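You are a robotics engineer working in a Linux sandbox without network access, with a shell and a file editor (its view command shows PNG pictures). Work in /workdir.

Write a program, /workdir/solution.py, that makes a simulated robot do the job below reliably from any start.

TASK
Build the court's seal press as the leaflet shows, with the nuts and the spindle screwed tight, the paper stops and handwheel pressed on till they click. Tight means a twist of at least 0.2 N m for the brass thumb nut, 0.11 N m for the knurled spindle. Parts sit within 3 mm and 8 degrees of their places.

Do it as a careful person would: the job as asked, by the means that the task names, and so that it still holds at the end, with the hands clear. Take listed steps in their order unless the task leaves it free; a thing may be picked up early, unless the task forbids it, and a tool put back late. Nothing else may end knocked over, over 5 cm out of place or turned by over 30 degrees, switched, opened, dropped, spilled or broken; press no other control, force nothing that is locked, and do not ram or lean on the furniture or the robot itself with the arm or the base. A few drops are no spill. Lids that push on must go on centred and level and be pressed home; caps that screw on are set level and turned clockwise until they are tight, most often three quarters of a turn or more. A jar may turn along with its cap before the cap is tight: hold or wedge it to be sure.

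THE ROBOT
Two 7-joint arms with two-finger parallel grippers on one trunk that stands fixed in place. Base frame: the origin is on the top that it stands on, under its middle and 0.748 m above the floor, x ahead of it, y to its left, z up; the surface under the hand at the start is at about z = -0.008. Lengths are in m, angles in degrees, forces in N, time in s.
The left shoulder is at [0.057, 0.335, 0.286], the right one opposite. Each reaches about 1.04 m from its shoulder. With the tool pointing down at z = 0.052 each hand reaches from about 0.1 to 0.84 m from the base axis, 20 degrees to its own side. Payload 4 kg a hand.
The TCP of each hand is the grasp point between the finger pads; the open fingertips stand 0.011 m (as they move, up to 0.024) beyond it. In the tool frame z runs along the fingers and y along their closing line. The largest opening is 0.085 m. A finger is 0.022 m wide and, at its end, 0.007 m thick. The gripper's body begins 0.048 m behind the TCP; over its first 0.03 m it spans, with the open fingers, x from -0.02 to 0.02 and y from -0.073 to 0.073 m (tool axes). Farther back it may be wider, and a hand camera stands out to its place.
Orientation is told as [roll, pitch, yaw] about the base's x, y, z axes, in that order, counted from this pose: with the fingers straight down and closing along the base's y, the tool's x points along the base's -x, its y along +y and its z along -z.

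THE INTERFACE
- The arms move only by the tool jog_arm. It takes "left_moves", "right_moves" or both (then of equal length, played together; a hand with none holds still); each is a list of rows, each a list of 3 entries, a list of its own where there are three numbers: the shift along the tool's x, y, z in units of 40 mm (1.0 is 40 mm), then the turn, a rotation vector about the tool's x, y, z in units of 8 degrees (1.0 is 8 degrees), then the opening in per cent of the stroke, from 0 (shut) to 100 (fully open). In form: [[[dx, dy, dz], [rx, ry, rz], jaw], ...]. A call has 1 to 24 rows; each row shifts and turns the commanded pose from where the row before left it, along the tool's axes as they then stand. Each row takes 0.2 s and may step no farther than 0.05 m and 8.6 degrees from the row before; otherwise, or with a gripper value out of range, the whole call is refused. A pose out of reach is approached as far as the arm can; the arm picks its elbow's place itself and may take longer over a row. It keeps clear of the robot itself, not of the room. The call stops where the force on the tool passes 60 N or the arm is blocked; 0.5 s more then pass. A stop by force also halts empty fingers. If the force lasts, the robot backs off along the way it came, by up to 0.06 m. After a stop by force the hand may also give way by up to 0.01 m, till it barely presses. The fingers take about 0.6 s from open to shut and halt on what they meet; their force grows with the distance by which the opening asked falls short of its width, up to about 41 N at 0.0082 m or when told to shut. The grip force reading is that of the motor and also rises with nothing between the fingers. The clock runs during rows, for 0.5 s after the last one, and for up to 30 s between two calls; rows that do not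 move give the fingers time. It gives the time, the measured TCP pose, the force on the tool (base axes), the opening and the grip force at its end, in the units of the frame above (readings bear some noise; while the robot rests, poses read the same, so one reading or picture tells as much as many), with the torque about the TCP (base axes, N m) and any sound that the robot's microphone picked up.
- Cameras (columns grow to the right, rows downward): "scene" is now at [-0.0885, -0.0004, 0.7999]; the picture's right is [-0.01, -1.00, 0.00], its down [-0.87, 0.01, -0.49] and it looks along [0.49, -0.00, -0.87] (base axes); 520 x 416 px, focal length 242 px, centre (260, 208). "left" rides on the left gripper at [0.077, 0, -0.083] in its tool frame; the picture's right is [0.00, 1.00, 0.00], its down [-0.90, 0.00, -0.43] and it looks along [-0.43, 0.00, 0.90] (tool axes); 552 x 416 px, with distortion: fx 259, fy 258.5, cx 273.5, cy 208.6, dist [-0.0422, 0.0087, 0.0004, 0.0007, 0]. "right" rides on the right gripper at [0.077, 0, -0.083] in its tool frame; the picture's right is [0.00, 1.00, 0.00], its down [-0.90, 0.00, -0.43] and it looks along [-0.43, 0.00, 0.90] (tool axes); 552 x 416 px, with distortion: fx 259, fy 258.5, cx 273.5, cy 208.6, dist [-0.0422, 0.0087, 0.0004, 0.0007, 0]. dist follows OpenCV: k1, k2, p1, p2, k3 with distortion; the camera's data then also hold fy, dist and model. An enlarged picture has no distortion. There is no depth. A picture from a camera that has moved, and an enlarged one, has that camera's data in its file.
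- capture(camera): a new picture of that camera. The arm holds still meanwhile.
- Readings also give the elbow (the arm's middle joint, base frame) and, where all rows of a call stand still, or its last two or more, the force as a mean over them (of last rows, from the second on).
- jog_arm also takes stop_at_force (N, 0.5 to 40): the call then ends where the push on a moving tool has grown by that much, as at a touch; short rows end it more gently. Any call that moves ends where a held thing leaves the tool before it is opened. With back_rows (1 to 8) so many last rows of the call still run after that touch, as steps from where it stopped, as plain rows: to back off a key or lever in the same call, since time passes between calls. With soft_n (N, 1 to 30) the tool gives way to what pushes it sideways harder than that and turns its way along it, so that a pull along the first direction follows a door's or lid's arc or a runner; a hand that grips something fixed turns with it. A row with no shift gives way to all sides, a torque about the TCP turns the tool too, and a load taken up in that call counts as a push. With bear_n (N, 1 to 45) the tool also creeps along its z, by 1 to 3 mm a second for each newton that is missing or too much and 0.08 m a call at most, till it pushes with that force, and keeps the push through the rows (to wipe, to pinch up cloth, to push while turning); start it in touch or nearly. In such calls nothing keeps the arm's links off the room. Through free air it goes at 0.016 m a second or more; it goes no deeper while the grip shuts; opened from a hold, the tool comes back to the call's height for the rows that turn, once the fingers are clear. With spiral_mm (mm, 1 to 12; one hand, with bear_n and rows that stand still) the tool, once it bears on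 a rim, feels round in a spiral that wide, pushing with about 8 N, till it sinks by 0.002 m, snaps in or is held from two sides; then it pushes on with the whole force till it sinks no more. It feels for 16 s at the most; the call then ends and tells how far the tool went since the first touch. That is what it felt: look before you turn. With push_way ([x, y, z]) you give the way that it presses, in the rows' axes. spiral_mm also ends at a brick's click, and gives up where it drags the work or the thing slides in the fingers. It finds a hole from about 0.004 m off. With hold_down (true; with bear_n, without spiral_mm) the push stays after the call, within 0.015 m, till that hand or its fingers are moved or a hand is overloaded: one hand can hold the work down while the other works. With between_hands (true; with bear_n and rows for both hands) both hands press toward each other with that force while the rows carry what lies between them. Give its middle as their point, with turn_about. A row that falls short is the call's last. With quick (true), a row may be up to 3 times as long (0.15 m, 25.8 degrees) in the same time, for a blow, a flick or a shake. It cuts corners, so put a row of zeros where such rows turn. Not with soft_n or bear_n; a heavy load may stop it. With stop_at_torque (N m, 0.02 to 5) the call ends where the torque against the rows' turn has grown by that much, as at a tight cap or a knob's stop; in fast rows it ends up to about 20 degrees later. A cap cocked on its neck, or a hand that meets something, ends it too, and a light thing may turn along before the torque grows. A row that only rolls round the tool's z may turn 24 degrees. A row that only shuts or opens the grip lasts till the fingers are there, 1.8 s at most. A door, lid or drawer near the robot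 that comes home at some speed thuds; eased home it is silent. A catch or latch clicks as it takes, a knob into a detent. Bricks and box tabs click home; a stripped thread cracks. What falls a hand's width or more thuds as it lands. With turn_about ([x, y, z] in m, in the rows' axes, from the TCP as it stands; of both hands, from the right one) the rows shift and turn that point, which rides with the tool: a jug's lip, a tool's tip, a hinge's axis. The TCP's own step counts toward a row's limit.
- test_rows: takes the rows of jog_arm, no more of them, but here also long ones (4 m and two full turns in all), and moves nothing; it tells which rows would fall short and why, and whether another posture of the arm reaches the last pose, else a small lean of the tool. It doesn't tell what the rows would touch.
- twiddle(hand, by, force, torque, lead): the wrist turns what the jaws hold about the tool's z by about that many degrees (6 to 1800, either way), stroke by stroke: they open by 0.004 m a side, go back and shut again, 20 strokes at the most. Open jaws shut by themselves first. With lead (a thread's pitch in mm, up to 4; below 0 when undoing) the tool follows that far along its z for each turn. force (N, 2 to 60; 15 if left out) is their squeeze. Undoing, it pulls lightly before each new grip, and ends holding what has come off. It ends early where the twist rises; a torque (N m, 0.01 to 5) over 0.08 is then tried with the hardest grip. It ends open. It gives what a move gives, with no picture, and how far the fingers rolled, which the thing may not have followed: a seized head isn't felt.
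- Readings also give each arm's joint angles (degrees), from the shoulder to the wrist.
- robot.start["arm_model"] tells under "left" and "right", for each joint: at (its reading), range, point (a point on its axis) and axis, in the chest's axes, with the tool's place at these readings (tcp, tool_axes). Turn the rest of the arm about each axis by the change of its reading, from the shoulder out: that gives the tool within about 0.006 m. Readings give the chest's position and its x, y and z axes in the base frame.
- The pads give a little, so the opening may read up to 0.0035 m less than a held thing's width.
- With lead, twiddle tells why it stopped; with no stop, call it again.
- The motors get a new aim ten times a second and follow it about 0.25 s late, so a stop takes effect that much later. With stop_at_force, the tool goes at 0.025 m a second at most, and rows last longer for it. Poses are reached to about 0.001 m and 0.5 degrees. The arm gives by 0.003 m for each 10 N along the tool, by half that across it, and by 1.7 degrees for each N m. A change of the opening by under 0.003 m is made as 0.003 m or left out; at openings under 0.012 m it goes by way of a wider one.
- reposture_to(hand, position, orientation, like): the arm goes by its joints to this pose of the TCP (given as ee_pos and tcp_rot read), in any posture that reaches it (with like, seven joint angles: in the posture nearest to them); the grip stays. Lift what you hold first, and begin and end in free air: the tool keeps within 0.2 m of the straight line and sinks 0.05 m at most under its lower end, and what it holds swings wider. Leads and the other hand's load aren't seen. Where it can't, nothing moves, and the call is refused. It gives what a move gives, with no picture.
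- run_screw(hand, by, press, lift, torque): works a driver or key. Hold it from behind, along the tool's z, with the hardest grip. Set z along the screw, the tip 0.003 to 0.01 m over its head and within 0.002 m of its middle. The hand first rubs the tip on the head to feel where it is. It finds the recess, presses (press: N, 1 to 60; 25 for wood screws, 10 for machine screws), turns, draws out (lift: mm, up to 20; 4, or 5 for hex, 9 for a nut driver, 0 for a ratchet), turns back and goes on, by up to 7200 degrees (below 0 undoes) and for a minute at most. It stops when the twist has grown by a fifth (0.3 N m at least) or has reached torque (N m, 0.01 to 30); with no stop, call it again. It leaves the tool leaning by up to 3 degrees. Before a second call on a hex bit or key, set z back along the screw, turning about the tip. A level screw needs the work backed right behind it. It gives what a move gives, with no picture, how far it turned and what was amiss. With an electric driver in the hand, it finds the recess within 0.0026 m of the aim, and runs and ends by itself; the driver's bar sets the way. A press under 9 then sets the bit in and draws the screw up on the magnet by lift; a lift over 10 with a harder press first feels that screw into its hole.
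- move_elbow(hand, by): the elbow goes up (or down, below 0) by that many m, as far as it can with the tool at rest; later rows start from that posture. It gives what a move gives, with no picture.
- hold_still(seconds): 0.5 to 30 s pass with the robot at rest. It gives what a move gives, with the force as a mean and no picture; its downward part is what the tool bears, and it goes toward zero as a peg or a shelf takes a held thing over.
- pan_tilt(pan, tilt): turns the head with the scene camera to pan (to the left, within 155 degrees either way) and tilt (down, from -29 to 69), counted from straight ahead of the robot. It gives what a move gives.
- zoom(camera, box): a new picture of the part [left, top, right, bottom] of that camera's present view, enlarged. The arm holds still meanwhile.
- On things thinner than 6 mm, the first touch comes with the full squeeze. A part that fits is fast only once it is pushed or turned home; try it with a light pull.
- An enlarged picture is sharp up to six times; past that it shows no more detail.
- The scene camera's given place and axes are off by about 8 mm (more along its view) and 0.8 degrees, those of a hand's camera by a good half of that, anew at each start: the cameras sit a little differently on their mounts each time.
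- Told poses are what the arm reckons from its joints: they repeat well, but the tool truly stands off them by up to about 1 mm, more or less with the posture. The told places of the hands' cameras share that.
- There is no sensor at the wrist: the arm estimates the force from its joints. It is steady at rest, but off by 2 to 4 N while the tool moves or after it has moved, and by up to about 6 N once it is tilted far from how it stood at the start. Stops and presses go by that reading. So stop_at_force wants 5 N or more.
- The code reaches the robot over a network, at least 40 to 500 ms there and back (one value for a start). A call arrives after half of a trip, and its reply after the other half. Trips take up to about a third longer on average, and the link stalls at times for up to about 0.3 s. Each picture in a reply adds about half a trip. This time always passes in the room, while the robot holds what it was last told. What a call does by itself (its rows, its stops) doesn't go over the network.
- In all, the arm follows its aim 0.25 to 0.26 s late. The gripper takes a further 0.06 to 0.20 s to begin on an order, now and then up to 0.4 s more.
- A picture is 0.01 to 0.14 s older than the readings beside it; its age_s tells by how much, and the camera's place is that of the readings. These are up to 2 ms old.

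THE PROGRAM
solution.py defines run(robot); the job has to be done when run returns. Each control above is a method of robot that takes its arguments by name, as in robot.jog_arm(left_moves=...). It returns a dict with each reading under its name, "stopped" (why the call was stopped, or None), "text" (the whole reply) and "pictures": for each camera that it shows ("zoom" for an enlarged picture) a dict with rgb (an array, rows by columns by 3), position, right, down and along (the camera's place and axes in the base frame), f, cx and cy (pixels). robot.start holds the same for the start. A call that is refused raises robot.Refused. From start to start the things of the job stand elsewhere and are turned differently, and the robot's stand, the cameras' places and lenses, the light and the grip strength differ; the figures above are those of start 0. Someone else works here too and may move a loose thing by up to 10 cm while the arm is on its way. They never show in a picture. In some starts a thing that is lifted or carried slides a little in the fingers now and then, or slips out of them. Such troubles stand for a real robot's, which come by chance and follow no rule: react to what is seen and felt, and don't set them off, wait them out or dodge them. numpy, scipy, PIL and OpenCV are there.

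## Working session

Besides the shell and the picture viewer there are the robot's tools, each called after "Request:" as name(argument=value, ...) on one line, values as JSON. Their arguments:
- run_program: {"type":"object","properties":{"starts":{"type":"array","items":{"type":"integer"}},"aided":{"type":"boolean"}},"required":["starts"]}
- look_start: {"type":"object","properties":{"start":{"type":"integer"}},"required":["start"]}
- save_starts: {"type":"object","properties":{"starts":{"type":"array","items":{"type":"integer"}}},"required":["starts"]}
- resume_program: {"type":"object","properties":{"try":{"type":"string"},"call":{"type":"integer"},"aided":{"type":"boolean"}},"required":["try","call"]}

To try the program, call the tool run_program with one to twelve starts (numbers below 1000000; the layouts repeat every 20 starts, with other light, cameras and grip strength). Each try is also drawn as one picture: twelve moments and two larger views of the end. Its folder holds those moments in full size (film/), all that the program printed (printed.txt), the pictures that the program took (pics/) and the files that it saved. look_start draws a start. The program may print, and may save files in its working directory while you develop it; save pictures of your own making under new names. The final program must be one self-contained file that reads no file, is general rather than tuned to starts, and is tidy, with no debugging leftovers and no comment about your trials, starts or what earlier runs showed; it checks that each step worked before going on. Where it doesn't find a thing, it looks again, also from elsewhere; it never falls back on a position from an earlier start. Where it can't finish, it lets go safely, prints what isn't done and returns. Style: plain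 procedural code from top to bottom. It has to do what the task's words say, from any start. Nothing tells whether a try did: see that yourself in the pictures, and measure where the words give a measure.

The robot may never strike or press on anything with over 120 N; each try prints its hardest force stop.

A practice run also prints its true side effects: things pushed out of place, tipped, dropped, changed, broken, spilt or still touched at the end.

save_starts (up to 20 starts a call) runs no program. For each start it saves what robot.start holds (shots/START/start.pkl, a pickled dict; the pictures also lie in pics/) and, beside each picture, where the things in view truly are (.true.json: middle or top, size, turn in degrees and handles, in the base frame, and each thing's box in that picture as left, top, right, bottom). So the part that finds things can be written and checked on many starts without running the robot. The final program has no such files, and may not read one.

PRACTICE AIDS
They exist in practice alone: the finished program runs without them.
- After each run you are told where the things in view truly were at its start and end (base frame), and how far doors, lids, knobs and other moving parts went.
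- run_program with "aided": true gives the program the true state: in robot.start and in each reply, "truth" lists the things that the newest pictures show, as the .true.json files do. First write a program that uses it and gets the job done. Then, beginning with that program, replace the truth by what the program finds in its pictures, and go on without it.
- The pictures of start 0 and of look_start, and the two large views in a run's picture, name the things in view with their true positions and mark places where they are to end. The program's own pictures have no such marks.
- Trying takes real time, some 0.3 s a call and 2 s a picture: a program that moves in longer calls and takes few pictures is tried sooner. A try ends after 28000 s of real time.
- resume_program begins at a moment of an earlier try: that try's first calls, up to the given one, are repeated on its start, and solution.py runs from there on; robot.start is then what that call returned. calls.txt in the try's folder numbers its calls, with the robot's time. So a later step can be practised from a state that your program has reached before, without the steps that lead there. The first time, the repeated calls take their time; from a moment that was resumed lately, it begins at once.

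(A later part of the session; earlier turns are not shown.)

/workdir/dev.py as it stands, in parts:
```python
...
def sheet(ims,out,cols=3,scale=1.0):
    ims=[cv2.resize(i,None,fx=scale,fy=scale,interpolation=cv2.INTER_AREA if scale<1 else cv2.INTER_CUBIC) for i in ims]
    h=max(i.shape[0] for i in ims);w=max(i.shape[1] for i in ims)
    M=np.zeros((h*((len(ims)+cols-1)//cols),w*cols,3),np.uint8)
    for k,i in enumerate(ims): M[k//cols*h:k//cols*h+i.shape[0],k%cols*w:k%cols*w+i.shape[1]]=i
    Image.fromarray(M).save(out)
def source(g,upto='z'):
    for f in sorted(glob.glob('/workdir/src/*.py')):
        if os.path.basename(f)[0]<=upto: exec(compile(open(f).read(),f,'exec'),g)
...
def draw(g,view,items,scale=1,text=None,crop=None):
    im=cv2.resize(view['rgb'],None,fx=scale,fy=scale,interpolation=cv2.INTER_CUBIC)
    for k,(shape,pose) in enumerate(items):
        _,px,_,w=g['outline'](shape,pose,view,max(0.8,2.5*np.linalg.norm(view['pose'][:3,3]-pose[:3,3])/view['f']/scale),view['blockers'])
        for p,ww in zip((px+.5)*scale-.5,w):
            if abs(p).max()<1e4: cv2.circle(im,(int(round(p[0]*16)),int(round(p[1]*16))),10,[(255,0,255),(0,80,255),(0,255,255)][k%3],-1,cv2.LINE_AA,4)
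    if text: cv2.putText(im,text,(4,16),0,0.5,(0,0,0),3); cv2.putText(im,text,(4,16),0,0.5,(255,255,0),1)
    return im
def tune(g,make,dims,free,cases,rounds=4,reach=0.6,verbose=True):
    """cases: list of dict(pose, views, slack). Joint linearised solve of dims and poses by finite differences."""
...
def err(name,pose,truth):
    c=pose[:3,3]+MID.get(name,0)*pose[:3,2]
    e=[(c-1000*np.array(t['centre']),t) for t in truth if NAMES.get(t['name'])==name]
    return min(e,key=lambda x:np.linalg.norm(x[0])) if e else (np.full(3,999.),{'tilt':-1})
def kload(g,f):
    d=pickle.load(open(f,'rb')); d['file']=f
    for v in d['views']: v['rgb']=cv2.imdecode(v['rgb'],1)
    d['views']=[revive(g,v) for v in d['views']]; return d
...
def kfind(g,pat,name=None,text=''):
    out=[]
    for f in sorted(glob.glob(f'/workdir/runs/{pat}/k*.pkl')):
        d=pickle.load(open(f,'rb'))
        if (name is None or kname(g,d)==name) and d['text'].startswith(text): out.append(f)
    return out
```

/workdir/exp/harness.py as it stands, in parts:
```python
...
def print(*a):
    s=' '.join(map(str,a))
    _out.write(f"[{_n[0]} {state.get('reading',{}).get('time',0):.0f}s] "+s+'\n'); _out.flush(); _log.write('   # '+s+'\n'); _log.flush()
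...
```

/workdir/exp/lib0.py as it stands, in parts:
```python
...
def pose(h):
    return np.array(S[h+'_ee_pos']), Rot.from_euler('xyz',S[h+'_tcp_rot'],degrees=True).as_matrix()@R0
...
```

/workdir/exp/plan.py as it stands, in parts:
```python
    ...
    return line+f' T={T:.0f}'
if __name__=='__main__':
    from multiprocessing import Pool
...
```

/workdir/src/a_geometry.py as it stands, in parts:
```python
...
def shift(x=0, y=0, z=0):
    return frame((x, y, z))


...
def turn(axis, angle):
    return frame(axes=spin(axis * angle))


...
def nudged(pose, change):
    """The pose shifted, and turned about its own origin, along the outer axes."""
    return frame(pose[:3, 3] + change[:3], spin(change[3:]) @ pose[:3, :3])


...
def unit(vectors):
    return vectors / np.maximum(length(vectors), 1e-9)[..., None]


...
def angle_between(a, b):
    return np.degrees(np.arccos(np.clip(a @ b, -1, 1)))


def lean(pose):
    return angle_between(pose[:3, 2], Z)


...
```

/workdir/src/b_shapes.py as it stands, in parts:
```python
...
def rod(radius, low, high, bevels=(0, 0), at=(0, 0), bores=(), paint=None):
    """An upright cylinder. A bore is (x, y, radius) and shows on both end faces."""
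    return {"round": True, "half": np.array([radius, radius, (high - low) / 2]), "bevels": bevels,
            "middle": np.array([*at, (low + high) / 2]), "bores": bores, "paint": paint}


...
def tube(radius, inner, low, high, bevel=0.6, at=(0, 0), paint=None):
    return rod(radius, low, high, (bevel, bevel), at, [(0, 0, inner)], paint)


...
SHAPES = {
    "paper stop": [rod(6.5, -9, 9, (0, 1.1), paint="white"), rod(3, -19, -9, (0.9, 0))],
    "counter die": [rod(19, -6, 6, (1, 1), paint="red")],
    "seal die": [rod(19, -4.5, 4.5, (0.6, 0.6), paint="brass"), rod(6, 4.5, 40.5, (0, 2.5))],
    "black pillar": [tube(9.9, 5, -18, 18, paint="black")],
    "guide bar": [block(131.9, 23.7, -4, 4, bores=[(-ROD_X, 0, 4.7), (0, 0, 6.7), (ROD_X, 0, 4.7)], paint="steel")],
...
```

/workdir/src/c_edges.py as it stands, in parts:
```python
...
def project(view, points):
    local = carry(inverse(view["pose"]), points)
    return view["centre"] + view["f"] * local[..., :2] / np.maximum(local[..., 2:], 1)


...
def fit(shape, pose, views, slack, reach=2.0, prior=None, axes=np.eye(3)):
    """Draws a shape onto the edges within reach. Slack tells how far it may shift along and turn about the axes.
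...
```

```bash
cd /workdir && cat src/j_building.py exp/e9.py exp/harness.py dev.py
```

```text
# ---------------------------------------------------------------- building the press

# The leaflet's order: each part, its place in the press, and its height where it first meets its seat.
STEPS = [("paper stop", (-HOLE_X, HOLE_Y, 25), 35), ("paper stop", (HOLE_X, HOLE_Y, 25), 35),
         ("counter die", (0, 0, 22), 26.4), ("seal die", (0, 0, 32.5), 32.5),
         ("black pillar", (-ROD_X, 0, 34), ROD_TOP + 18), ("black pillar", (ROD_X, 0, 34), ROD_TOP + 18),
         ("guide bar", (0, 0, 56), ROD_TOP + 4),
         ("brass pillar", (-ROD_X, 0, 72), ROD_TOP + 12), ("brass pillar", (ROD_X, 0, 72), ROD_TOP + 12),
         ("bridge", (0, 0, 91), ROD_TOP + 7),
         ("thumb nut", (-ROD_X, 0, 105), ROD_TOP + 7), ("thumb nut", (ROD_X, 0, 105), ROD_TOP + 7),
         ("spindle", (0, 0, 106), 130), ("handwheel", (0, 0, 119), 129)]


def measure_press(hand, screens):
    """Measures the press anew from where the hand is, since the arm's own error changes with its posture."""
    view = hand_view(hand, carry(state["press"], Z * 45), 95, [(state["built"], state["press"]), *screens])
    pose, support, _ = fit(PLATE + RODS, state["press"], [view], [2, 2, 1, 0, 0, 1], 2)
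    print("press", hand, round(support, 2), difference(pose, state["press"]))  #DBG
    sketch([view], [(PLATE + RODS, pose)], f"press {support:.2f}")  #DBG
    if support < 0.3:
        raise Failed("the press is not where it was")
    state["press"] = pose


def tool_for(part, x, y, z):
    """The tool's pose that holds the part upright at a place of the press."""
    now = state[part["hand"]]["aim"] @ part["hold"]
    axes = spin(unit(np.cross(now[:3, 2], Z)) * lean(now)) @ now[:3, :3]
    if part["name"] in BARS:
        axes = spin(Z * wrapped(2 * (heading(state["press"][:3, 0]) - heading(axes[:, 0]))) / 2) @ axes
    return frame(carry(state["press"], (x, y, z)), axes) @ inverse(part["hold"])


def held_height(part):
    return (inverse(state["press"]) @ measured(part["hand"]) @ part["hold"])[2, 3]


def line_up(part, place, entry):
    """Carries the part to just over its place, and measures the press and the part there."""
    hand, shape, (x, y, z) = part["hand"], SHAPES[part["name"]], place
    turns = (0, 180) if part["name"] in BARS else range(0, 360, 15)
    part["wide"] = part["width"] + 8
    _, tool = plan_pose(hand, part, state["press"] @ shift(x, y, z), turns, part["wide"])
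    if tool is None:
        raise Failed(f"there is no room to fit the {part['name']}")
    approach(hand, shift(z=entry - z + 35) @ tool, shift(z=entry - z + 14) @ tool, part)
    measure_press(hand, [(shape, measured(hand) @ part["hold"])])
    measure_hold(part, furniture())
    go(hand, tool_for(part, x, y, entry + 3), step=5)


def feel_in(hand, push):
    """Lets the hand bear down and feel round until what it holds sinks in."""
    order("jog_arm", **{hand + "_moves": resting_rows(hand, 10)}, bear_n=push, spiral_mm=3)
    forget_aim(hand)


def lower(part, place):
    """Lowers the part onto its seat, feeling for the way where it catches."""
    hand, (x, y, z) = part["hand"], place
    goal = tool_for(part, x, y, z - 0.7)
    for _ in range(3):
        go(hand, goal, step=3, free=False, stop_at_force=9)
        print("slid", round(held_height(part) - z, 2), force(hand))  #DBG
        if held_height(part) > z + 1.5:
            feel_in(hand, 12)
            print("felt", round(held_height(part) - z, 2), force(hand))  #DBG
        if held_height(part) < z + 1.5 or not gripped(part):
            return
        goal = shift(z=z - 0.7 - held_height(part)) @ measured(hand)
    raise Failed(f"the {part['name']} does not go down")


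def check_seat(hand, name, place):
    press = state["press"]
    view = hand_view(hand, carry(press, place), extent(SHAPES[name]) + 12, [(RODS, press), (PLATE + state["built"], shift(z=-1) @ press)])
    pose, support, _ = fit(SHAPES[name], press @ shift(*place), [view], [1, 1, 1, 2, 2, 1], 2)
    print("seat", name, round(support, 2), difference(inverse(press) @ pose, shift(*place)), truth_error(name, press @ shift(*place)))  #DBG
    sketch([view], [(SHAPES[name], pose)], f"seat {support:.2f}")  #DBG


def do(name,place,entry):
            part=fetch(name,carry(state['press'],place))
            line_up(part,place,entry)
            checkpoint('lined')
            hand=part['hand']; x,y,z=place
            if name in('paper stop','handwheel'):
                state['clicked']=False
                go(hand,tool_for(part,x,y,entry),step=3,free=False)
                feel_in(hand,16)
                print('at',round(held_height(part),2),force(hand),state['clicked'])
            elif name in('thumb nut','spindle'):
                for h in np.arange(entry+1,z-8,-1.5):
                    go(hand,tool_for(part,x,y,h),step=3,free=False)
                    print('aim',h,'at',round(held_height(part),2),force(hand))
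                    if force(hand)[2]>6: break
                checkpoint('touch')
                for k in range(3):
                    order('twiddle',hand=hand,by=360,force=20,torque=0.3,lead=1.25)
                    forget_aim(hand)
                    print('at',round(held_height(part),2),force(hand))
                    check_seat(hand,name,(x,y,held_height(part)))
                state[hand]['way out']=shift(z=35)@measured(hand)
            else: lower(part,place)
            let_go(part); check_seat(hand,name,place)
            state['built']=state['built']+[s|{'middle':s['middle']+place} for s in SHAPES[name]]
            state['parts']=[p for p in state['parts'] if p is not part]; state['step']+=1
def run(robot):
    try:
        if RESUME: restore(robot,*RESUME)
        else: get_ready(robot); state['step']=0
        for name,place,entry in STEPS[state['step']:11]:
            checkpoint(name)
            for k in range(4):
                try:
                    recover(); do(name,place,entry); break
                except Failed as e: print('FAILED',e)
            else: return
    except Exception: print(traceback.format_exc())
import pickle,time,builtins,json,traceback
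np.set_printoptions(precision=2,suppress=True,linewidth=220,legacy='1.25')
_out=open('out.txt','w'); _log=open('log.txt','w'); _n=[0]; TRUTH={}
def print(*a):
    s=' '.join(map(str,a))
    _out.write(f"[{_n[0]} {state.get('reading',{}).get('time',0):.0f}s] "+s+'\n'); _out.flush(); _log.write('   # '+s+'\n'); _log.flush()
def slim(v): return {k:x for k,x in v.items() if k not in('dx','dy')}
def _swivel(hand):
    p=measured(hand); along=unit(p[:3,3]-WRIST_TO_TCP*p[:3,2]-shoulder(hand)); up=unit(Z-along[2]*along)
    e=1000*np.array(state['reading'][hand+'_elbow'])-shoulder(hand)
    return np.degrees(np.arctan2(e@np.cross(up,along)*SIDE[hand],e@up))
_order=order
_KNOWN=('time','left_','right_','chest','head pan','left joints','right joints','stops so far')
def order(control,**k):
    _n[0]+=1
    r=_order(control,**k)
    tr=r.get('truth') or []
    TRUTH['last']=tr['things'] if isinstance(tr,dict) else tr
    if control in('zoom','capture'):
        _log.write(f"{_n[0]} {control} {k['camera']}\n"); return r
    hs=[h for h in HANDS if h+'_moves' in k or k.get('hand')==h]
    opts={a:(len(b) if a.endswith('moves') else b) for a,b in k.items() if a not in('hand','like','position','orientation')}
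    s=f"{_n[0]} t={r.get('time')} {control} {opts}"
    if control!='test_rows':
      for h in hs:
        rd=state['reading']
        s+=f" | {h[0]} {measured(h)[:3,3].round(1)} {rd[h+'_tcp_rot']} F{rd[h+'_contact_force']} M{rd[h+'_moment']} o={opening(h):.1f} g={rd[h+'_grasp_force']} sw={_swivel(h):.0f} q={np.round(rd[h+'_joint angles']).astype(int).tolist()} e={(1000*np.array(rd[h+'_elbow'])).round().astype(int).tolist()}"
    extra=[l for l in r['text'].split('\n') if l and not l.startswith(_KNOWN)]
    _log.write(s+(' >> '+' / '.join(extra) if extra else '')+'\n'); _log.flush()
    return r
_NAMES={'white paper stop':'paper stop','red counter die':'counter die','brass seal die':'seal die','long black pillar':'black pillar','steel guide bar':'guide bar','short brass pillar':'brass pillar','green bridge':'bridge','brass thumb nut':'thumb nut','knurled spindle':'spindle','black handwheel':'handwheel'}
_MID={'paper stop':-5,'seal die':18,'spindle':-7,'handwheel':2,'bridge':.5}
def truth_error(name,pose):
    c=pose[:3,3]+_MID.get(name,0)*pose[:3,2]
    e=[(c-1000*np.array(t['centre']),t) for t in TRUTH.get('last',[]) if _NAMES.get(t['name'])==name]
    if not e: return ''
    d,t=min(e,key=lambda x:np.linalg.norm(x[0])); return f"TRUE err {d.round(1)} tilt {t.get('tilt')}"
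def sketch(views,items,text=''):
    ims=[]
    for view in views:
        im=np.ascontiguousarray(view['rgb']).copy()
        for k,(shape,pose) in enumerate(items):
            _,px,_,w=outline(shape,pose,view,max(0.8,5*length(view['pose'][:3,3]-pose[:3,3])/view['f']),view['blockers'])
            for p in px:
                if abs(p).max()<1e4: cv2.circle(im,(int(round(p[0]*16)),int(round(p[1]*16))),12,[(255,0,255),(0,80,255),(0,255,255)][k%3],-1,cv2.LINE_AA,4)
        cv2.putText(im,f'{_n[0]} {text}',(4,22),0,0.75,(0,0,0),4); cv2.putText(im,f'{_n[0]} {text}',(4,22),0,0.75,(255,255,0),2); ims.append(im)
    for k,im in enumerate(ims): cv2.imwrite(f'k{_n[0]:04d}{"ab"[k%2]}.jpg',im[...,::-1])
    pickle.dump(dict(views=[{k:(cv2.imencode('.png',x)[1] if k=='rgb' else x) for k,x in v.items() if k not in('dx','dy','paints')} for v in views],items=items,text=text,press=state['press'],truth=TRUTH.get('last')),open(f'k{_n[0]:04d}.pkl','wb'))
def checkpoint(tag):
    st={k:v for k,v in state.items() if k not in('robot','reading')}
    st['lenses']={c:{k:(np.zeros(x.shape[:2]+(0,)) if k=='rgb' else x) for k,x in p.items()} for c,p in st['lenses'].items()}
    pickle.dump(st,open(f'c{_n[0]:04d}.pkl','wb')); print('CHECKPOINT',tag)
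def restore(robot,blob,n):
    import base64
    state.clear(); state.update(pickle.loads(base64.b64decode(blob))); state.update(robot=robot,reading=dict(robot.start)); _n[0]=n
import json,glob,numpy as np,cv2,pickle,os
from PIL import Image
from scipy.spatial.transform import Rotation as Rot
np.set_printoptions(precision=4,suppress=True,linewidth=200)
def load(f):
    p=json.load(open(f[:-4]+'.json'))
    for k in ('position','right','down','along'): p[k]=np.array(p[k])
    p['rgb']=np.array(Image.open(f).convert('RGB')); p['file']=f
    return p
def zooms(d): return [load(f) for f in sorted(glob.glob(d+'/pics/*zoom.png'),key=lambda f:int(os.path.basename(f).split('_')[0]))]
def sheet(ims,out,cols=3,scale=1.0):
    ims=[cv2.resize(i,None,fx=scale,fy=scale,interpolation=cv2.INTER_AREA if scale<1 else cv2.INTER_CUBIC) for i in ims]
    h=max(i.shape[0] for i in ims);w=max(i.shape[1] for i in ims)
    M=np.zeros((h*((len(ims)+cols-1)//cols),w*cols,3),np.uint8)
    for k,i in enumerate(ims): M[k//cols*h:k//cols*h+i.shape[0],k%cols*w:k%cols*w+i.shape[1]]=i
    Image.fromarray(M).save(out)
def source(g,upto='z'):
    for f in sorted(glob.glob('/workdir/src/*.py')):
        if os.path.basename(f)[0]<=upto: exec(compile(open(f).read(),f,'exec'),g)
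def told(p):
    T=np.eye(4); T[:3,:3]=Rot.from_matrix(np.array([p['right'],p['down'],p['along']]).T).as_matrix(); T[:3,3]=np.array(p['position'])*1000; return T
def draw(g,view,items,scale=1,text=None,crop=None):
    im=cv2.resize(view['rgb'],None,fx=scale,fy=scale,interpolation=cv2.INTER_CUBIC)
    for k,(shape,pose) in enumerate(items):
        _,px,_,w=g['outline'](shape,pose,view,max(0.8,2.5*np.linalg.norm(view['pose'][:3,3]-pose[:3,3])/view['f']/scale),view['blockers'])
        for p,ww in zip((px+.5)*scale-.5,w):
            if abs(p).max()<1e4: cv2.circle(im,(int(round(p[0]*16)),int(round(p[1]*16))),10,[(255,0,255),(0,80,255),(0,255,255)][k%3],-1,cv2.LINE_AA,4)
    if text: cv2.putText(im,text,(4,16),0,0.5,(0,0,0),3); cv2.putText(im,text,(4,16),0,0.5,(255,255,0),1)
    return im
def tune(g,make,dims,free,cases,rounds=4,reach=0.6,verbose=True):
    """cases: list of dict(pose, views, slack). Joint linearised solve of dims and poses by finite differences."""
    for r in range(rounds):
        N=np.eye(len(free))*2.0; b=np.zeros(len(free)); sc=[]
        for c in cases:
            mk=(lambda d:make(d,c)) if make.__code__.co_argcount==2 else make
            sh=mk(dims)
            c['pose'],s,_=g['fit'](sh,c['pose'],c['views'],c['slack'],1.0 if r else c.get('reach',1.5),c.get('prior')); sc.append(s); T=c['pose']
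            A=[];y=[];W=[]
            for v in c['views']:
                P,px,n,w=g['outline'](sh,T,v,0.8,v['blockers']); k=g['inside'](v,px); P,px,n,w=P[k],px[k],n[k],w[k]
                loc=g['carry'](g['inverse'](v['pose']),P); gr=loc[:,2:]/v['f']
                ways=np.c_[n,-np.sum(n*loc[:,:2],1)/loc[:,2]]@v['pose'][:3,:3].T
                J=np.c_[ways,np.radians(np.cross(P-T[:3,3],ways))]
                wd=np.maximum(reach*0.6**r,gr)
                off,pr=g['edge_profiles'](v,px,n,int(3*reach/gr.mean())+3); off=off*gr
                vo=pr*np.exp(-.5*(off/wd)**2); f=(vo**2*off).sum(1)/((vo**2).sum(1)+1e-12)
                from scipy.spatial import cKDTree
                D=[]
                for nm in free:
                    dd=[]
                    for e in (0.05,-0.05):
                        d=dict(dims); d[nm]+=e
                        eye=g['carry'](g['inverse'](T),v['pose'][:3,3])
                        Q=g['carry'](T,np.concatenate([q[0] for so in mk(d) for q in g['solid_edges'](so,eye,0.05)]))
                        dd.append(np.sum((Q[cKDTree(Q).query(P)[1]]-P)*ways,1))
                    D.append((dd[0]-dd[1])/0.1)
                A.append(np.c_[np.array(D).T,J]); y.append(f); W.append(w*vo.max(1)/(3*wd[:,0])**2)
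            A=np.vstack(A);y=np.concatenate(y);W=np.concatenate(W); m=len(free)
            H=A.T*W@A; h=A.T@(W*y); H[m:,m:]+=np.diag(1/np.maximum(np.array(c['slack'],float),1e-3)**2)
            K=H[:m,m:]@np.linalg.inv(H[m:,m:]); N+=H[:m,:m]-K@H[m:,:m]; b+=h[:m]-K@h[m:]
        d=np.linalg.solve(N,b)
        for nm,e in zip(free,d): dims[nm]+=e
        if verbose and r>=rounds-2: print(round(np.mean(sc),3),{k:round(float(dims[k]),2) for k in free})
    return dims
def surveys(g,pat='runs/*/survey.pkl'):
    out={}
    for f in sorted(glob.glob('/workdir/'+pat)): out[int(f.split('start')[1].split('/')[0])]=f
    return dict(sorted(out.items()))
def revive(g,v):
    w=g['make_view']({'rgb':v['rgb'],'f':v['f'],'cx':v['centre'][0]+.5,'cy':v['centre'][1]+.5},v['pose']); w.update(v); return w
def load_survey(g,f):
    d=pickle.load(open(f,'rb')); d['views']=[revive(g,v) for v in d['views']]
    g['state'].clear(); g['state'].update(d['state']); return d
def mosaic(g,views,press,sc=1.0,xr=430,y0=-150,y1=190,key='rgb'):
    xs,ys=np.meshgrid(np.arange(-xr,xr,1/sc),np.arange(y1,y0,-1/sc)); P=g['carry'](press,np.dstack([xs,ys,0*xs]))
    out=np.zeros(xs.shape+(3,),np.uint8); best=np.full(xs.shape,1.0)
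    for v in views:
        px=g['project'](v,P).astype(np.float32); d=np.abs(px/v['size']*2-1).max(-1)
        im=cv2.remap(v[key],px,None,cv2.INTER_LINEAR); k=d<best; out[k]=im[k]; best[k]=d[k]
    return out
NAMES={'white paper stop':'paper stop','red counter die':'counter die','brass seal die':'seal die','long black pillar':'black pillar','steel guide bar':'guide bar','short brass pillar':'brass pillar','green bridge':'bridge','brass thumb nut':'thumb nut','knurled spindle':'spindle','black handwheel':'handwheel'}
MID={'paper stop':-5,'seal die':18,'spindle':-7,'handwheel':2,'bridge':.5}
ALL=['paper stop']*2+['counter die','seal die']+['black pillar']*2+['guide bar']+['brass pillar']*2+['bridge']+['thumb nut']*2+['spindle','handwheel']
def true_things(s,extra=()):
    out=[]
    th=list(extra)
    for f in glob.glob(f'/workdir/shots/{s%20}/pics/*.true.json'):
        t=json.load(open(f)); th+=t['things'] if isinstance(t,dict) else t
    for t in th:
        if t['name'] in NAMES and not any(o['name']==t['name'] and np.linalg.norm(np.subtract(o['centre'],t['centre']))<.03 for o in out): out.append(t)
    return out
def err(name,pose,truth):
    c=pose[:3,3]+MID.get(name,0)*pose[:3,2]
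    e=[(c-1000*np.array(t['centre']),t) for t in truth if NAMES.get(t['name'])==name]
    return min(e,key=lambda x:np.linalg.norm(x[0])) if e else (np.full(3,999.),{'tilt':-1})
def kload(g,f):
    d=pickle.load(open(f,'rb')); d['file']=f
    for v in d['views']: v['rgb']=cv2.imdecode(v['rgb'],1)
    d['views']=[revive(g,v) for v in d['views']]; return d
def kname(g,d):
    sh=d['items'][0][0]
    return min(g['SHAPES'],key=lambda n:np.abs(g['SHAPES'][n][0]['half']-sh[0]['half']).sum()+9*(g['SHAPES'][n][0]['paint']!=sh[0]['paint'])) if sh[0]['half'][0]<70 else 'press'
def kfind(g,pat,name=None,text=''):
    out=[]
    for f in sorted(glob.glob(f'/workdir/runs/{pat}/k*.pkl')):
        d=pickle.load(open(f,'rb'))
        if (name is None or kname(g,d)==name) and d['text'].startswith(text): out.append(f)
    return out
```

```bash
cd /workdir && grep -h "CHECKPOINT thumb\|CHECKPOINT touch" runs/018_start*/out.txt; tail -32 runs/018_start0/log.txt | cut -c1-420
```

```text
[368 680s] CHECKPOINT thumb nut
[397 722s] CHECKPOINT touch
[375 615s] CHECKPOINT thumb nut
[404 653s] CHECKPOINT touch
[348 728s] CHECKPOINT thumb nut
[390 803s] CHECKPOINT touch
[366 735s] CHECKPOINT thumb nut
[397 792s] CHECKPOINT touch
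   # hold 0.42 0.32 [-0.21  0.02  0.16  0.01 -0.47  0.  ] o 25.5 TRUE err [-0.2 -0.8  0.5] tilt 2
391 t=716.6 jog_arm {'right_moves': 5} | r [324.4  66.7 138.8] [0.1, 2.3, -128.1] F[-0.3, -1.3, 0.1] M[0.27, 0.0, 0.23] o=25.5 g=41.4 sw=23 q=[33, 37, -37, 96, 27, 53, -28] e=[273, -200, 625]
   # CHECKPOINT lined
392 t=717.5 jog_arm {'right_moves': 1} | r [324.5  66.6 135.9] [0.1, 2.3, -128.1] F[-0.7, -1.4, 0.1] M[0.32, -0.05, 0.07] o=25.5 g=40.5 sw=23 q=[33, 37, -36, 97, 27, 53, -28] e=[274, -198, 623]
   # aim 114.4 at 113.84 [-0.7 -1.4  0.1]
393 t=718.5 jog_arm {'right_moves': 1} | r [324.8  67.1 134.9] [0.1, 2.4, -128.1] F[0.2, -0.6, -0.3] M[0.17, 0.05, 0.09] o=25.5 g=40.5 sw=23 q=[33, 37, -36, 97, 28, 53, -28] e=[274, -198, 623]
   # aim 112.9 at 112.84 [ 0.2 -0.6 -0.3]
394 t=719.5 jog_arm {'right_moves': 1} | r [324.8  67.2 133.7] [0.0, 2.4, -128.1] F[0.7, -0.3, -0.5] M[0.11, 0.01, 0.15] o=25.5 g=40.8 sw=23 q=[33, 37, -36, 97, 28, 53, -28] e=[275, -198, 623]
   # aim 111.4 at 111.64 [ 0.7 -0.3 -0.5]
395 t=720.5 jog_arm {'right_moves': 1} | r [324.8  67.1 133.7] [0.0, 2.4, -128.1] F[0.0, 0.3, 3.8] M[0.09, 0.05, 0.14] o=25.5 g=40.1 sw=23 q=[33, 37, -36, 97, 28, 52, -28] e=[275, -198, 623]
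   # aim 109.9 at 111.64 [0.  0.3 3.8]
396 t=721.4 jog_arm {'right_moves': 1} | r [324.8  67.1 133.7] [0.1, 2.5, -128.1] F[-0.4, -0.3, 5.9] M[0.07, 0.03, 0.13] o=25.5 g=41.1 sw=23 q=[33, 37, -36, 97, 28, 52, -28] e=[275, -198, 623]
   # aim 108.4 at 111.65 [-0.4 -0.3  5.9]
397 t=722.4 jog_arm {'right_moves': 1} | r [324.8  67.1 133.7] [0.1, 2.5, -128.1] F[-1.2, -1.5, 9.7] M[0.03, 0.0, 0.11] o=25.5 g=40.6 sw=23 q=[33, 37, -36, 97, 28, 52, -28] e=[274, -197, 623]
   # aim 106.9 at 111.65 [-1.2 -1.5  9.7]
   # CHECKPOINT touch
398 t=745.5 twiddle {'by': 360, 'force': 20, 'torque': 0.3, 'lead': 1.25} | r [325.5  67.4 131.7] [-0.3, -2.4, 51.9] F[-0.4, -1.3, 0.0] M[-0.01, -0.07, 0.03] o=38.1 g=0.0 sw=-22 q=[81, 36, 38, 99, -27, 52, -161] e=[106, -85, 625] >> fingers rolled: 360.0 / strokes: 3
   # at 109.64 [-0.4 -1.3  0. ]
399 zoom right
   # seat thumb nut 0.4 [-0.25  0.74 -0.36  0.06 -0.51  0.  ] TRUE err [-0.7 -0.5 -0.5] tilt 0
400 t=778.0 twiddle {'by': 360, 'force': 20, 'torque': 0.3, 'lead': 1.25} | r [324.8  66.6 130.2] [-0.8, -2.7, 51.9] F[-0.3, -0.3, 0.0] M[0.09, -0.01, 0.24] o=38.5 g=0.0 sw=-21 q=[81, 35, 37, 99, -26, 51, -162] e=[105, -87, 626] >> fingers rolled: 360.0 / strokes: 3
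   # at 108.15 [-0.3 -0.3  0. ]
401 zoom right
   # seat thumb nut 0.43 [ 0.29 -0.04  0.72  1.06  0.72 -0.  ] TRUE err [-0.7 -0.5 -1. ] tilt 0
402 t=810.8 twiddle {'by': 360, 'force': 20, 'torque': 0.3, 'lead': 1.25} | r [324.9  66.8 129.9] [-1.3, -2.6, 52.0] F[-0.4, -1.0, -0.1] M[0.25, -0.07, 0.18] o=38.5 g=0.1 sw=-21 q=[82, 36, 38, 99, -26, 51, -162] e=[103, -85, 626] >> fingers rolled: 360.0 / strokes: 3
   # at 107.85 [-0.4 -1.  -0.1]
403 zoom right
   # seat thumb nut 0.47 [ 0.8  -0.53  0.68  0.66  0.36  0.  ] TRUE err [-0.7 -0.5 -0.3] tilt 0
404 t=812.4 jog_arm {'right_moves': 1} | r [324.9  66.8 129.9] [-1.3, -2.6, 52.0] F[-0.3, -1.0, -0.1] M[0.25, -0.08, 0.2] o=34.4 g=0.0 sw=-21 q=[82, 36, 38, 99, -26, 51, -162] e=[103, -85, 625]
405 t=814.2 jog_arm {'right_moves': 5} | r [325.   66.3 165.5] [-1.3, -2.6, 52.0] F[0.6, -0.9, -0.8] M[0.22, 0.14, 0.05] o=34.4 g=0.0 sw=-21 q=[83, 33, 39, 97, -23, 56, -164] e=[96, -102, 638]
406 zoom right
   # seat thumb nut 0.4 [-0.81  1.41  1.01  0.54  0.15  0.  ] TRUE err [-0.7 -0.5 -3.2] tilt 0
```

```bash
cd /workdir && cat > /tmp/n1.py <<'E'
import sys; sys.path.insert(0,'/workdir')
from dev import *
G={}; source(G)
fs=kfind(G,'01[5-8]_start*','thumb nut')
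ims=[]
for f in fs:
    d=kload(G,f); print(f[14:],d['text'],round(G['lean'](d['items'][0][1])))
    for v in d['views']:
        c=G['project'](v,d['items'][0][1][:3,3]); r=int(22*v['f']/np.linalg.norm(v['pose'][:3,3]-d['items'][0][1][:3,3]))
        im=cv2.getRectSubPix(v['rgb'],(2*r,2*r),tuple(map(float,c))); im=cv2.resize(im,(240,240),interpolation=cv2.INTER_CUBIC)
        cv2.putText(im,f[23:-4]+' '+d['text'][:5],(2,14),0,.45,(255,255,0),1); ims.append(im)
sheet(ims,'v/nuts.png',cols=7,scale=0.9)
E
python /tmp/n1.py
```

```text
018_start0/k0379.pkl thumb nut 0.24 2
018_start0/k0382.pkl last 0.44 0
018_start0/k0386.pkl hold 0.38 2
018_start0/k0390.pkl hold 0.42 1
018_start0/k0399.pkl seat 0.40 1
018_start0/k0401.pkl seat 0.43 1
018_start0/k0403.pkl seat 0.47 1
018_start0/k0406.pkl seat 0.40 1
018_start17/k0386.pkl thumb nut 0.24 4
018_start17/k0389.pkl last 0.44 0
018_start17/k0393.pkl hold 0.36 0
018_start17/k0397.pkl hold 0.39 0
018_start17/k0406.pkl seat 0.47 2
018_start17/k0408.pkl seat 0.46 2
018_start17/k0410.pkl seat 0.45 2
018_start17/k0413.pkl seat 0.49 1
018_start3/k0359.pkl thumb nut 0.25 4
018_start3/k0362.pkl last 0.43 0
018_start3/k0366.pkl hold 0.43 177
018_start3/k0368.pkl hold 0.42 99
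018_start3/k0372.pkl pass 0.41 99
018_start3/k0378.pkl hold 0.38 102
018_start3/k0383.pkl hold 0.37 3
018_start3/k0392.pkl seat 0.44 2
018_start3/k0394.pkl seat 0.43 1
018_start3/k0396.pkl seat 0.45 1
018_start3/k0399.pkl seat 0.42 2
018_start5/k0378.pkl thumb nut 0.34 1
018_start5/k0382.pkl last 0.42 0
018_start5/k0386.pkl hold 0.40 2
018_start5/k0390.pkl hold 0.45 1
018_start5/k0399.pkl seat 0.48 1
018_start5/k0401.pkl seat 0.45 1
018_start5/k0403.pkl seat 0.43 1
018_start5/k0406.pkl seat 0.47 1
```

View /workdir/v/nuts.png

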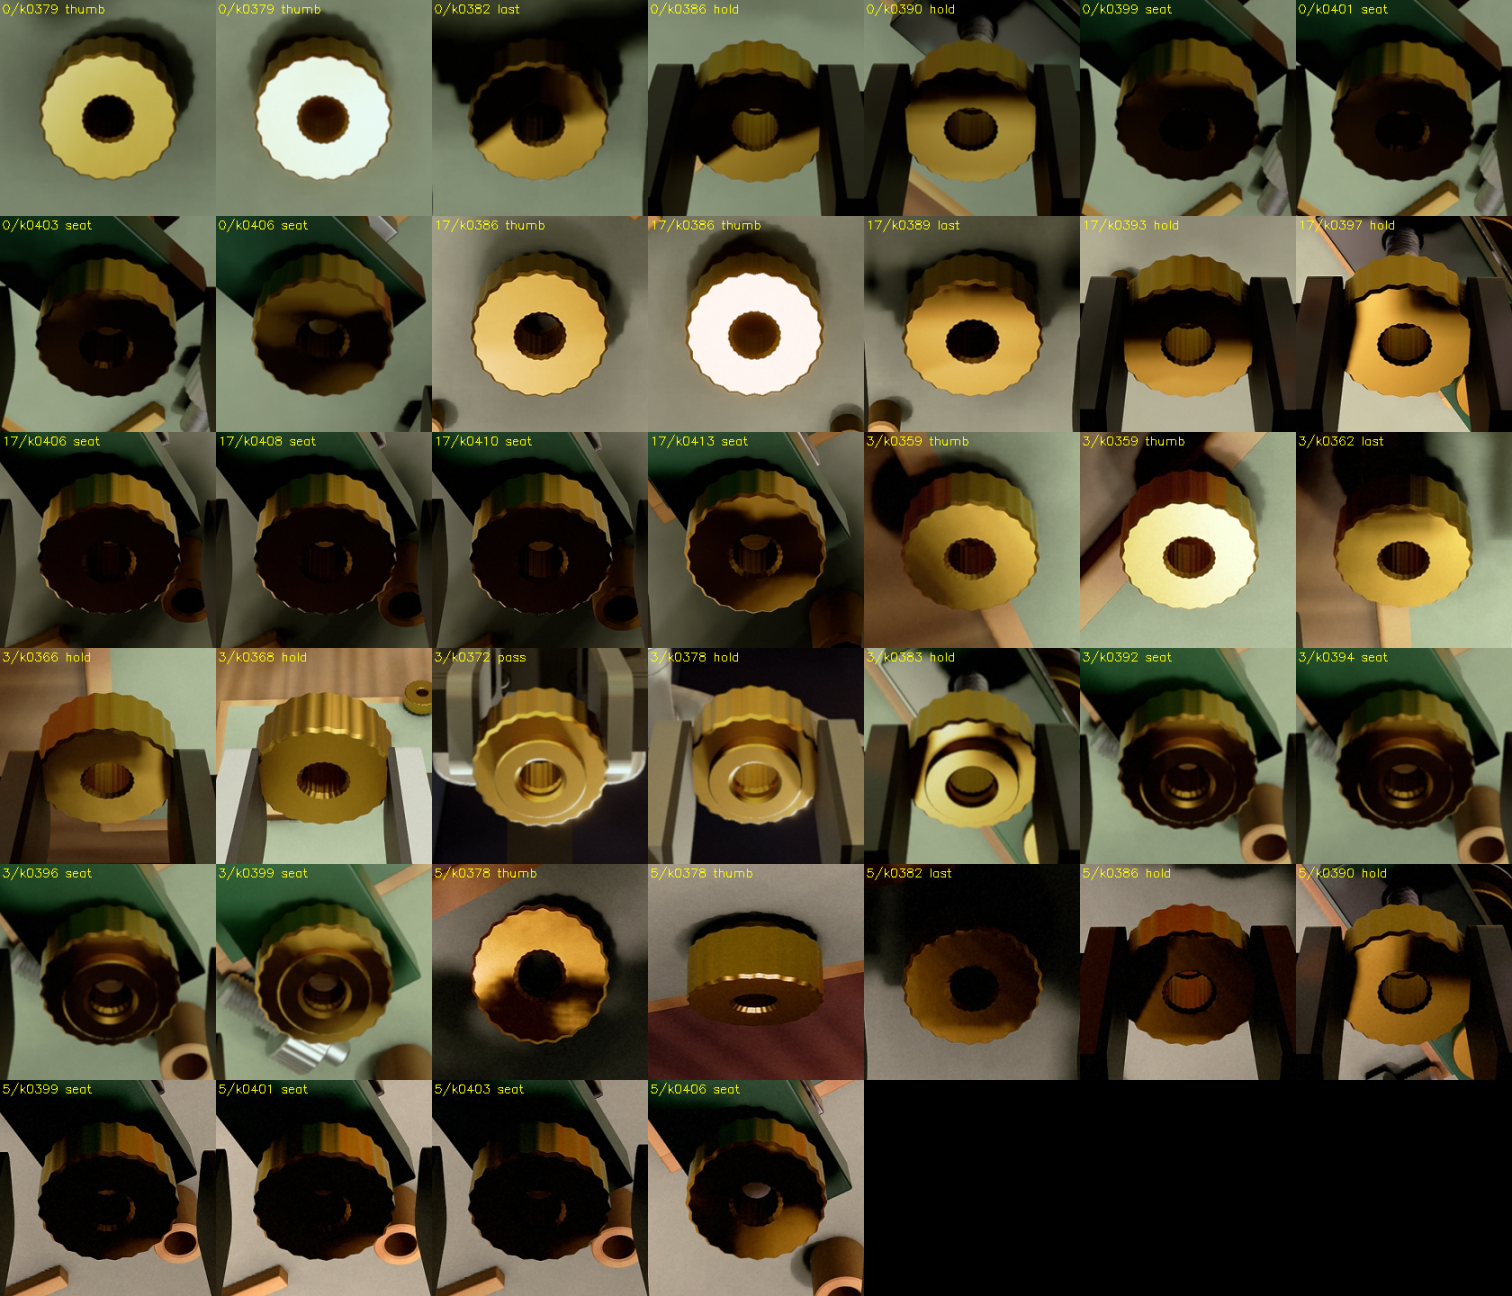

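```bash
cd /workdir && cat > /tmp/n2.py <<'E'
import sys; sys.path.insert(0,'/workdir')
from dev import *
G={}; source(G); globals().update({k:v for k,v in G.items() if not k.startswith('__')})
fs=kfind(G,'018_start*','thumb nut')
cases=[]
for f in fs:
    d=kload(G,f); pose=d['items'][0][1]; n=int(f[-8:-4])
    if 'start3' in f and n>=366: pose=pose@turn(X,180)
    e,t=err('thumb nut',pose,d['truth'] or [])
    if np.linalg.norm(e)<5: pose=shift(*(-e*(0,0,1)))@pose
    cases.append(dict(pose=pose,prior=pose,views=d['views'],slack=[1,1,.4,2,2,2],truth=d['truth'],f=f))
mk=lambda d:[rod(d['R'],d['low'],d['top'],(d['b'],d['b']),bores=[(0,0,d['bore'])],paint='brass'),rod(d['r'],d['bot'],d['low'],(0.6,0),bores=[(0,0,d['bore'])],paint='brass')]
dims=dict(R=12.8,low=-4,top=7,b=.6,bore=4.8,r=9,bot=-7)
tune(G,mk,dims,['R','low','bore','r','b'],cases,rounds=5,reach=0.8)
ims=[]
for c in cases:
    p,s,_=fit(mk(dims),c['pose'],c['views'],[4,4,4,8,8,8],1)
    print(c['f'][18:],round(s,2),round(lean(p),1),err('thumb nut',p,c['truth'] or [])[0].round(1))
    for v in c['views']:
        cc=project(v,p[:3,3]); r=int(22*v['f']/np.linalg.norm(v['pose'][:3,3]-p[:3,3]))
        im=cv2.getRectSubPix(draw(G,v,[(mk(dims),p)]),(2*r,2*r),tuple(map(float,cc))); ims.append(cv2.resize(im,(300,300),interpolation=cv2.INTER_AREA))
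sheet([ims[i] for i in (0,3,9,16,18,21,23,24,25,28,31,33)],'v/nuts.png',cols=4)
E
python /tmp/n2.py
```

```text
0.492 {'R': 13.01, 'low': -4.11, 'bore': 4.96, 'r': 9.12, 'b': 0.16}
0.5 {'R': 13.02, 'low': -4.1, 'bore': 4.99, 'r': 9.14, 'b': 0.14}
start0/k0379.pkl 0.58 1.5 [-1.  -0.6  0.2]
start0/k0382.pkl 0.56 1.7 [-0.3 -0.2  1.1]
start0/k0386.pkl 0.53 1.5 [-0.8 -0.6 -0.4]
start0/k0390.pkl 0.57 2.3 [-0.1 -0.8  0.2]
start0/k0399.pkl 0.47 1.9 [-1.5 -1.7  0.7]
start0/k0401.pkl 0.53 2.3 [-1.5 -1.6  0.5]
start0/k0403.pkl 0.55 2.2 [-1.4 -1.6  0.4]
start0/k0406.pkl 0.52 2.9 [-1.3 -1.7  1.3]
start17/k0386.pkl 0.58 1.0 [0.3 0.5 0. ]
start17/k0389.pkl 0.65 1.6 [1.2 1.4 1.7]
start17/k0393.pkl 0.54 1.3 [0.5 0.3 0.4]
start17/k0397.pkl 0.57 0.9 [-0.1  1.   0.4]
start17/k0406.pkl 0.55 1.8 [-0.5 -1.   1.1]
start17/k0408.pkl 0.54 1.5 [-0.4 -0.9  0.6]
start17/k0410.pkl 0.54 1.6 [-0.2 -1.2  0.6]
start17/k0413.pkl 0.52 2.0 [-0.9 -1.1  1.3]
start3/k0359.pkl 0.52 1.6 [0.4 0.2 0.9]
start3/k0362.pkl 0.61 1.6 [1.6 0.  1.8]
start3/k0366.pkl 0.49 3.5 [-2.   0.1 -1.4]
start3/k0368.pkl 0.57 84.2 [-0.1  0.8 -0.1]
start3/k0372.pkl 0.5 83.8 [-0.5 -1.6 -0.6]
start3/k0378.pkl 0.45 84.3 [-0.9 -0.8 -0.8]
start3/k0383.pkl 0.49 175.7 [-1.   0.9  0.7]
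start3/k0392.pkl 0.5 176.9 [-1.9 -0.6  0.4]
start3/k0394.pkl 0.5 177.1 [-1.8 -0.3  1. ]
start3/k0396.pkl 0.48 177.5 [-1.8 -0.6  1.2]
start3/k0399.pkl 0.5 177.3 [-1.7 -0.6  1.6]
start5/k0378.pkl 0.57 0.9 [-0.  -0.5 -0.2]
start5/k0382.pkl 0.53 3.1 [0.1 1.5 1.5]
start5/k0386.pkl 0.48 2.7 [-0.7  0.1 -1.1]
start5/k0390.pkl 0.53 2.7 [-0.2  0.7  0.4]
start5/k0399.pkl 0.52 2.1 [-0.8 -0.6 -0. ]
start5/k0401.pkl 0.49 1.5 [-0.6  0.   0.2]
start5/k0403.pkl 0.46 1.6 [-0.5 -0.1 -0.2]
start5/k0406.pkl 0.56 2.2 [-0.7 -0.3  0.8]
```

View /workdir/v/nuts.png

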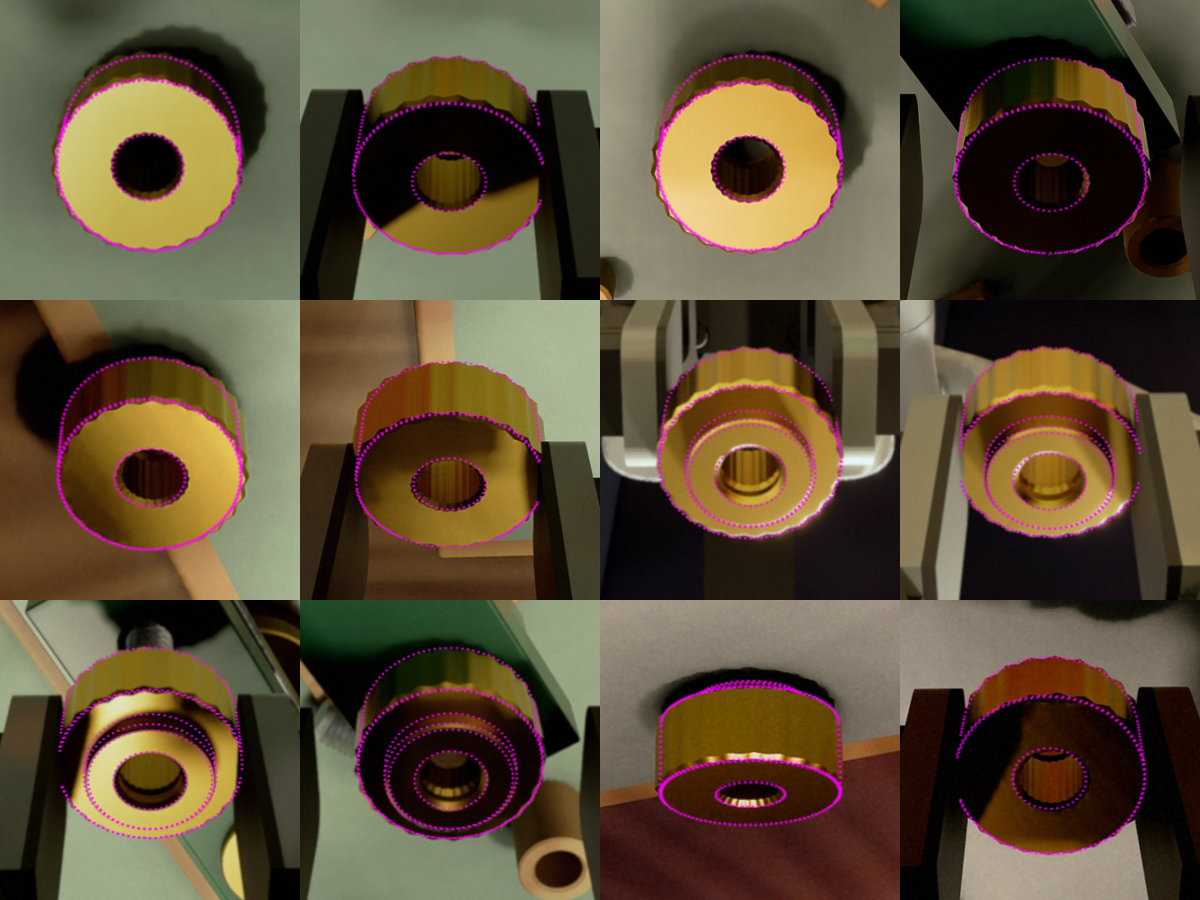

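```bash
cd /workdir && cat > /tmp/n3.py <<'E'
import sys; sys.path.insert(0,'/workdir')
from dev import *
G={}; source(G); globals().update({k:v for k,v in G.items() if not k.startswith('__')})
def cases_for(name,pat='018_start*'):
    cases=[]
    for f in kfind(G,pat,name):
        d=kload(G,f); pose=d['items'][0][1]; n=int(f[-8:-4])
        if name=='thumb nut' and 'start3' in f and n>=366: pose=pose@turn(X,180)
        e,t=err(name,pose,d['truth'] or [])
        if np.linalg.norm(e)>5: continue
        pose=shift(*(-e*(0,0,1)))@pose; sl=[1,1,.3,2,2,2]
        if t.get('tilt',0) in(0,180,None) and min(lean(pose),180-lean(pose))<6:
            up=Z*np.sign(pose[2,2]); pose=nudged(pose,np.r_[0,0,0,unit(np.cross(pose[:3,2],up))*angle_between(pose[:3,2],up)]); sl=[1,1,.3,.1,.1,2]
        cases.append(dict(pose=pose,prior=pose,views=d['views'],slack=sl,truth=d['truth'],f=f,text=d['text']))
    return cases
def report(name,shape,cases):
    L=[];E=[];S=[]
    for c in cases:
        p,s,_=fit(shape,c['pose'],c['views'],[4,4,4,8,8,8],1); S.append(s)
        if c['slack'][3]<1: L.append(min(lean(p),180-lean(p))); E.append(err(name,p,c['truth'])[0][2])
    print(name,'support',np.mean(S).round(3),'lean',np.mean(L).round(2),'z',np.mean(E).round(2),np.std(E).round(2))
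if __name__=='__main__':
  cs=cases_for('thumb nut')
  for b,low,R in((.6,-3.5,13.2),(.8,-4,13.1),(0.01,-3,13.2)):
    mk=lambda d:[rod(d['R'],d['low'],d['top'],(d['b'],d['b']),bores=[(0,0,d['bore'])],paint='brass'),rod(d['r'],d['bot'],d['low'],(0.6,0),bores=[(0,0,d['bore'])],paint='brass')]
    dims=dict(R=R,low=low,top=7,b=b,bore=4.8,r=9,bot=-7)
    tune(G,mk,dims,['R','low','bore','r','b','top'],cs,rounds=4,reach=0.6); report('thumb nut',mk(dims),cs)
  for name,h in(('black pillar',18),('brass pillar',12)):
    cs=cases_for(name)[::2]; report(name,SHAPES[name],cs)
    mk=lambda d:[tube(d['R'],d['bore'],-d['h'],d['h'],d['b'],paint='black')]
    dims=dict(R=9.9,bore=5,h=h,b=.6); tune(G,mk,dims,['R','bore','h','b'],cs,rounds=4,reach=0.6); report(name,mk(dims),cs)
E
time python /tmp/n3.py
```

```text
0.507 {'R': 13.27, 'low': -3.81, 'bore': 4.99, 'r': 9.02, 'b': 0.43, 'top': 7.12}
0.519 {'R': 13.29, 'low': -3.82, 'bore': 5.03, 'r': 9.01, 'b': 0.47, 'top': 7.13}
thumb nut support 0.553 lean 0.99 z 0.48 0.71
0.496 {'R': 13.21, 'low': -3.97, 'bore': 4.98, 'r': 9.02, 'b': 0.47, 'top': 7.14}
0.51 {'R': 13.23, 'low': -3.95, 'bore': 5.01, 'r': 9.02, 'b': 0.49, 'top': 7.15}
thumb nut support 0.547 lean 0.98 z 0.62 0.76
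0.5 {'R': 13.28, 'low': -3.32, 'bore': 4.86, 'r': 8.99, 'b': 0.12, 'top': 6.96}
0.505 {'R': 13.29, 'low': -3.31, 'bore': 4.89, 'r': 8.98, 'b': 0.12, 'top': 6.94}
thumb nut support 0.532 lean 1.67 z 0.37 0.78
black pillar support 0.687 lean 0.28 z 0.27 0.74
0.662 {'R': 9.88, 'bore': 5.07, 'h': 17.8, 'b': 0.39}
0.672 {'R': 9.9, 'bore': 5.07, 'h': 17.82, 'b': 0.44}
black pillar support 0.692 lean 0.23 z 0.09 0.66
brass pillar support 0.711 lean 0.26 z 0.57 0.67
0.667 {'R': 9.88, 'bore': 5.02, 'h': 11.93, 'b': 0.46}
0.689 {'R': 9.9, 'bore': 5.03, 'h': 11.92, 'b': 0.49}
brass pillar support 0.715 lean 0.21 z 0.33 0.64
real	1m0.805s
user	0m59.491s
sys	0m0.376s
```

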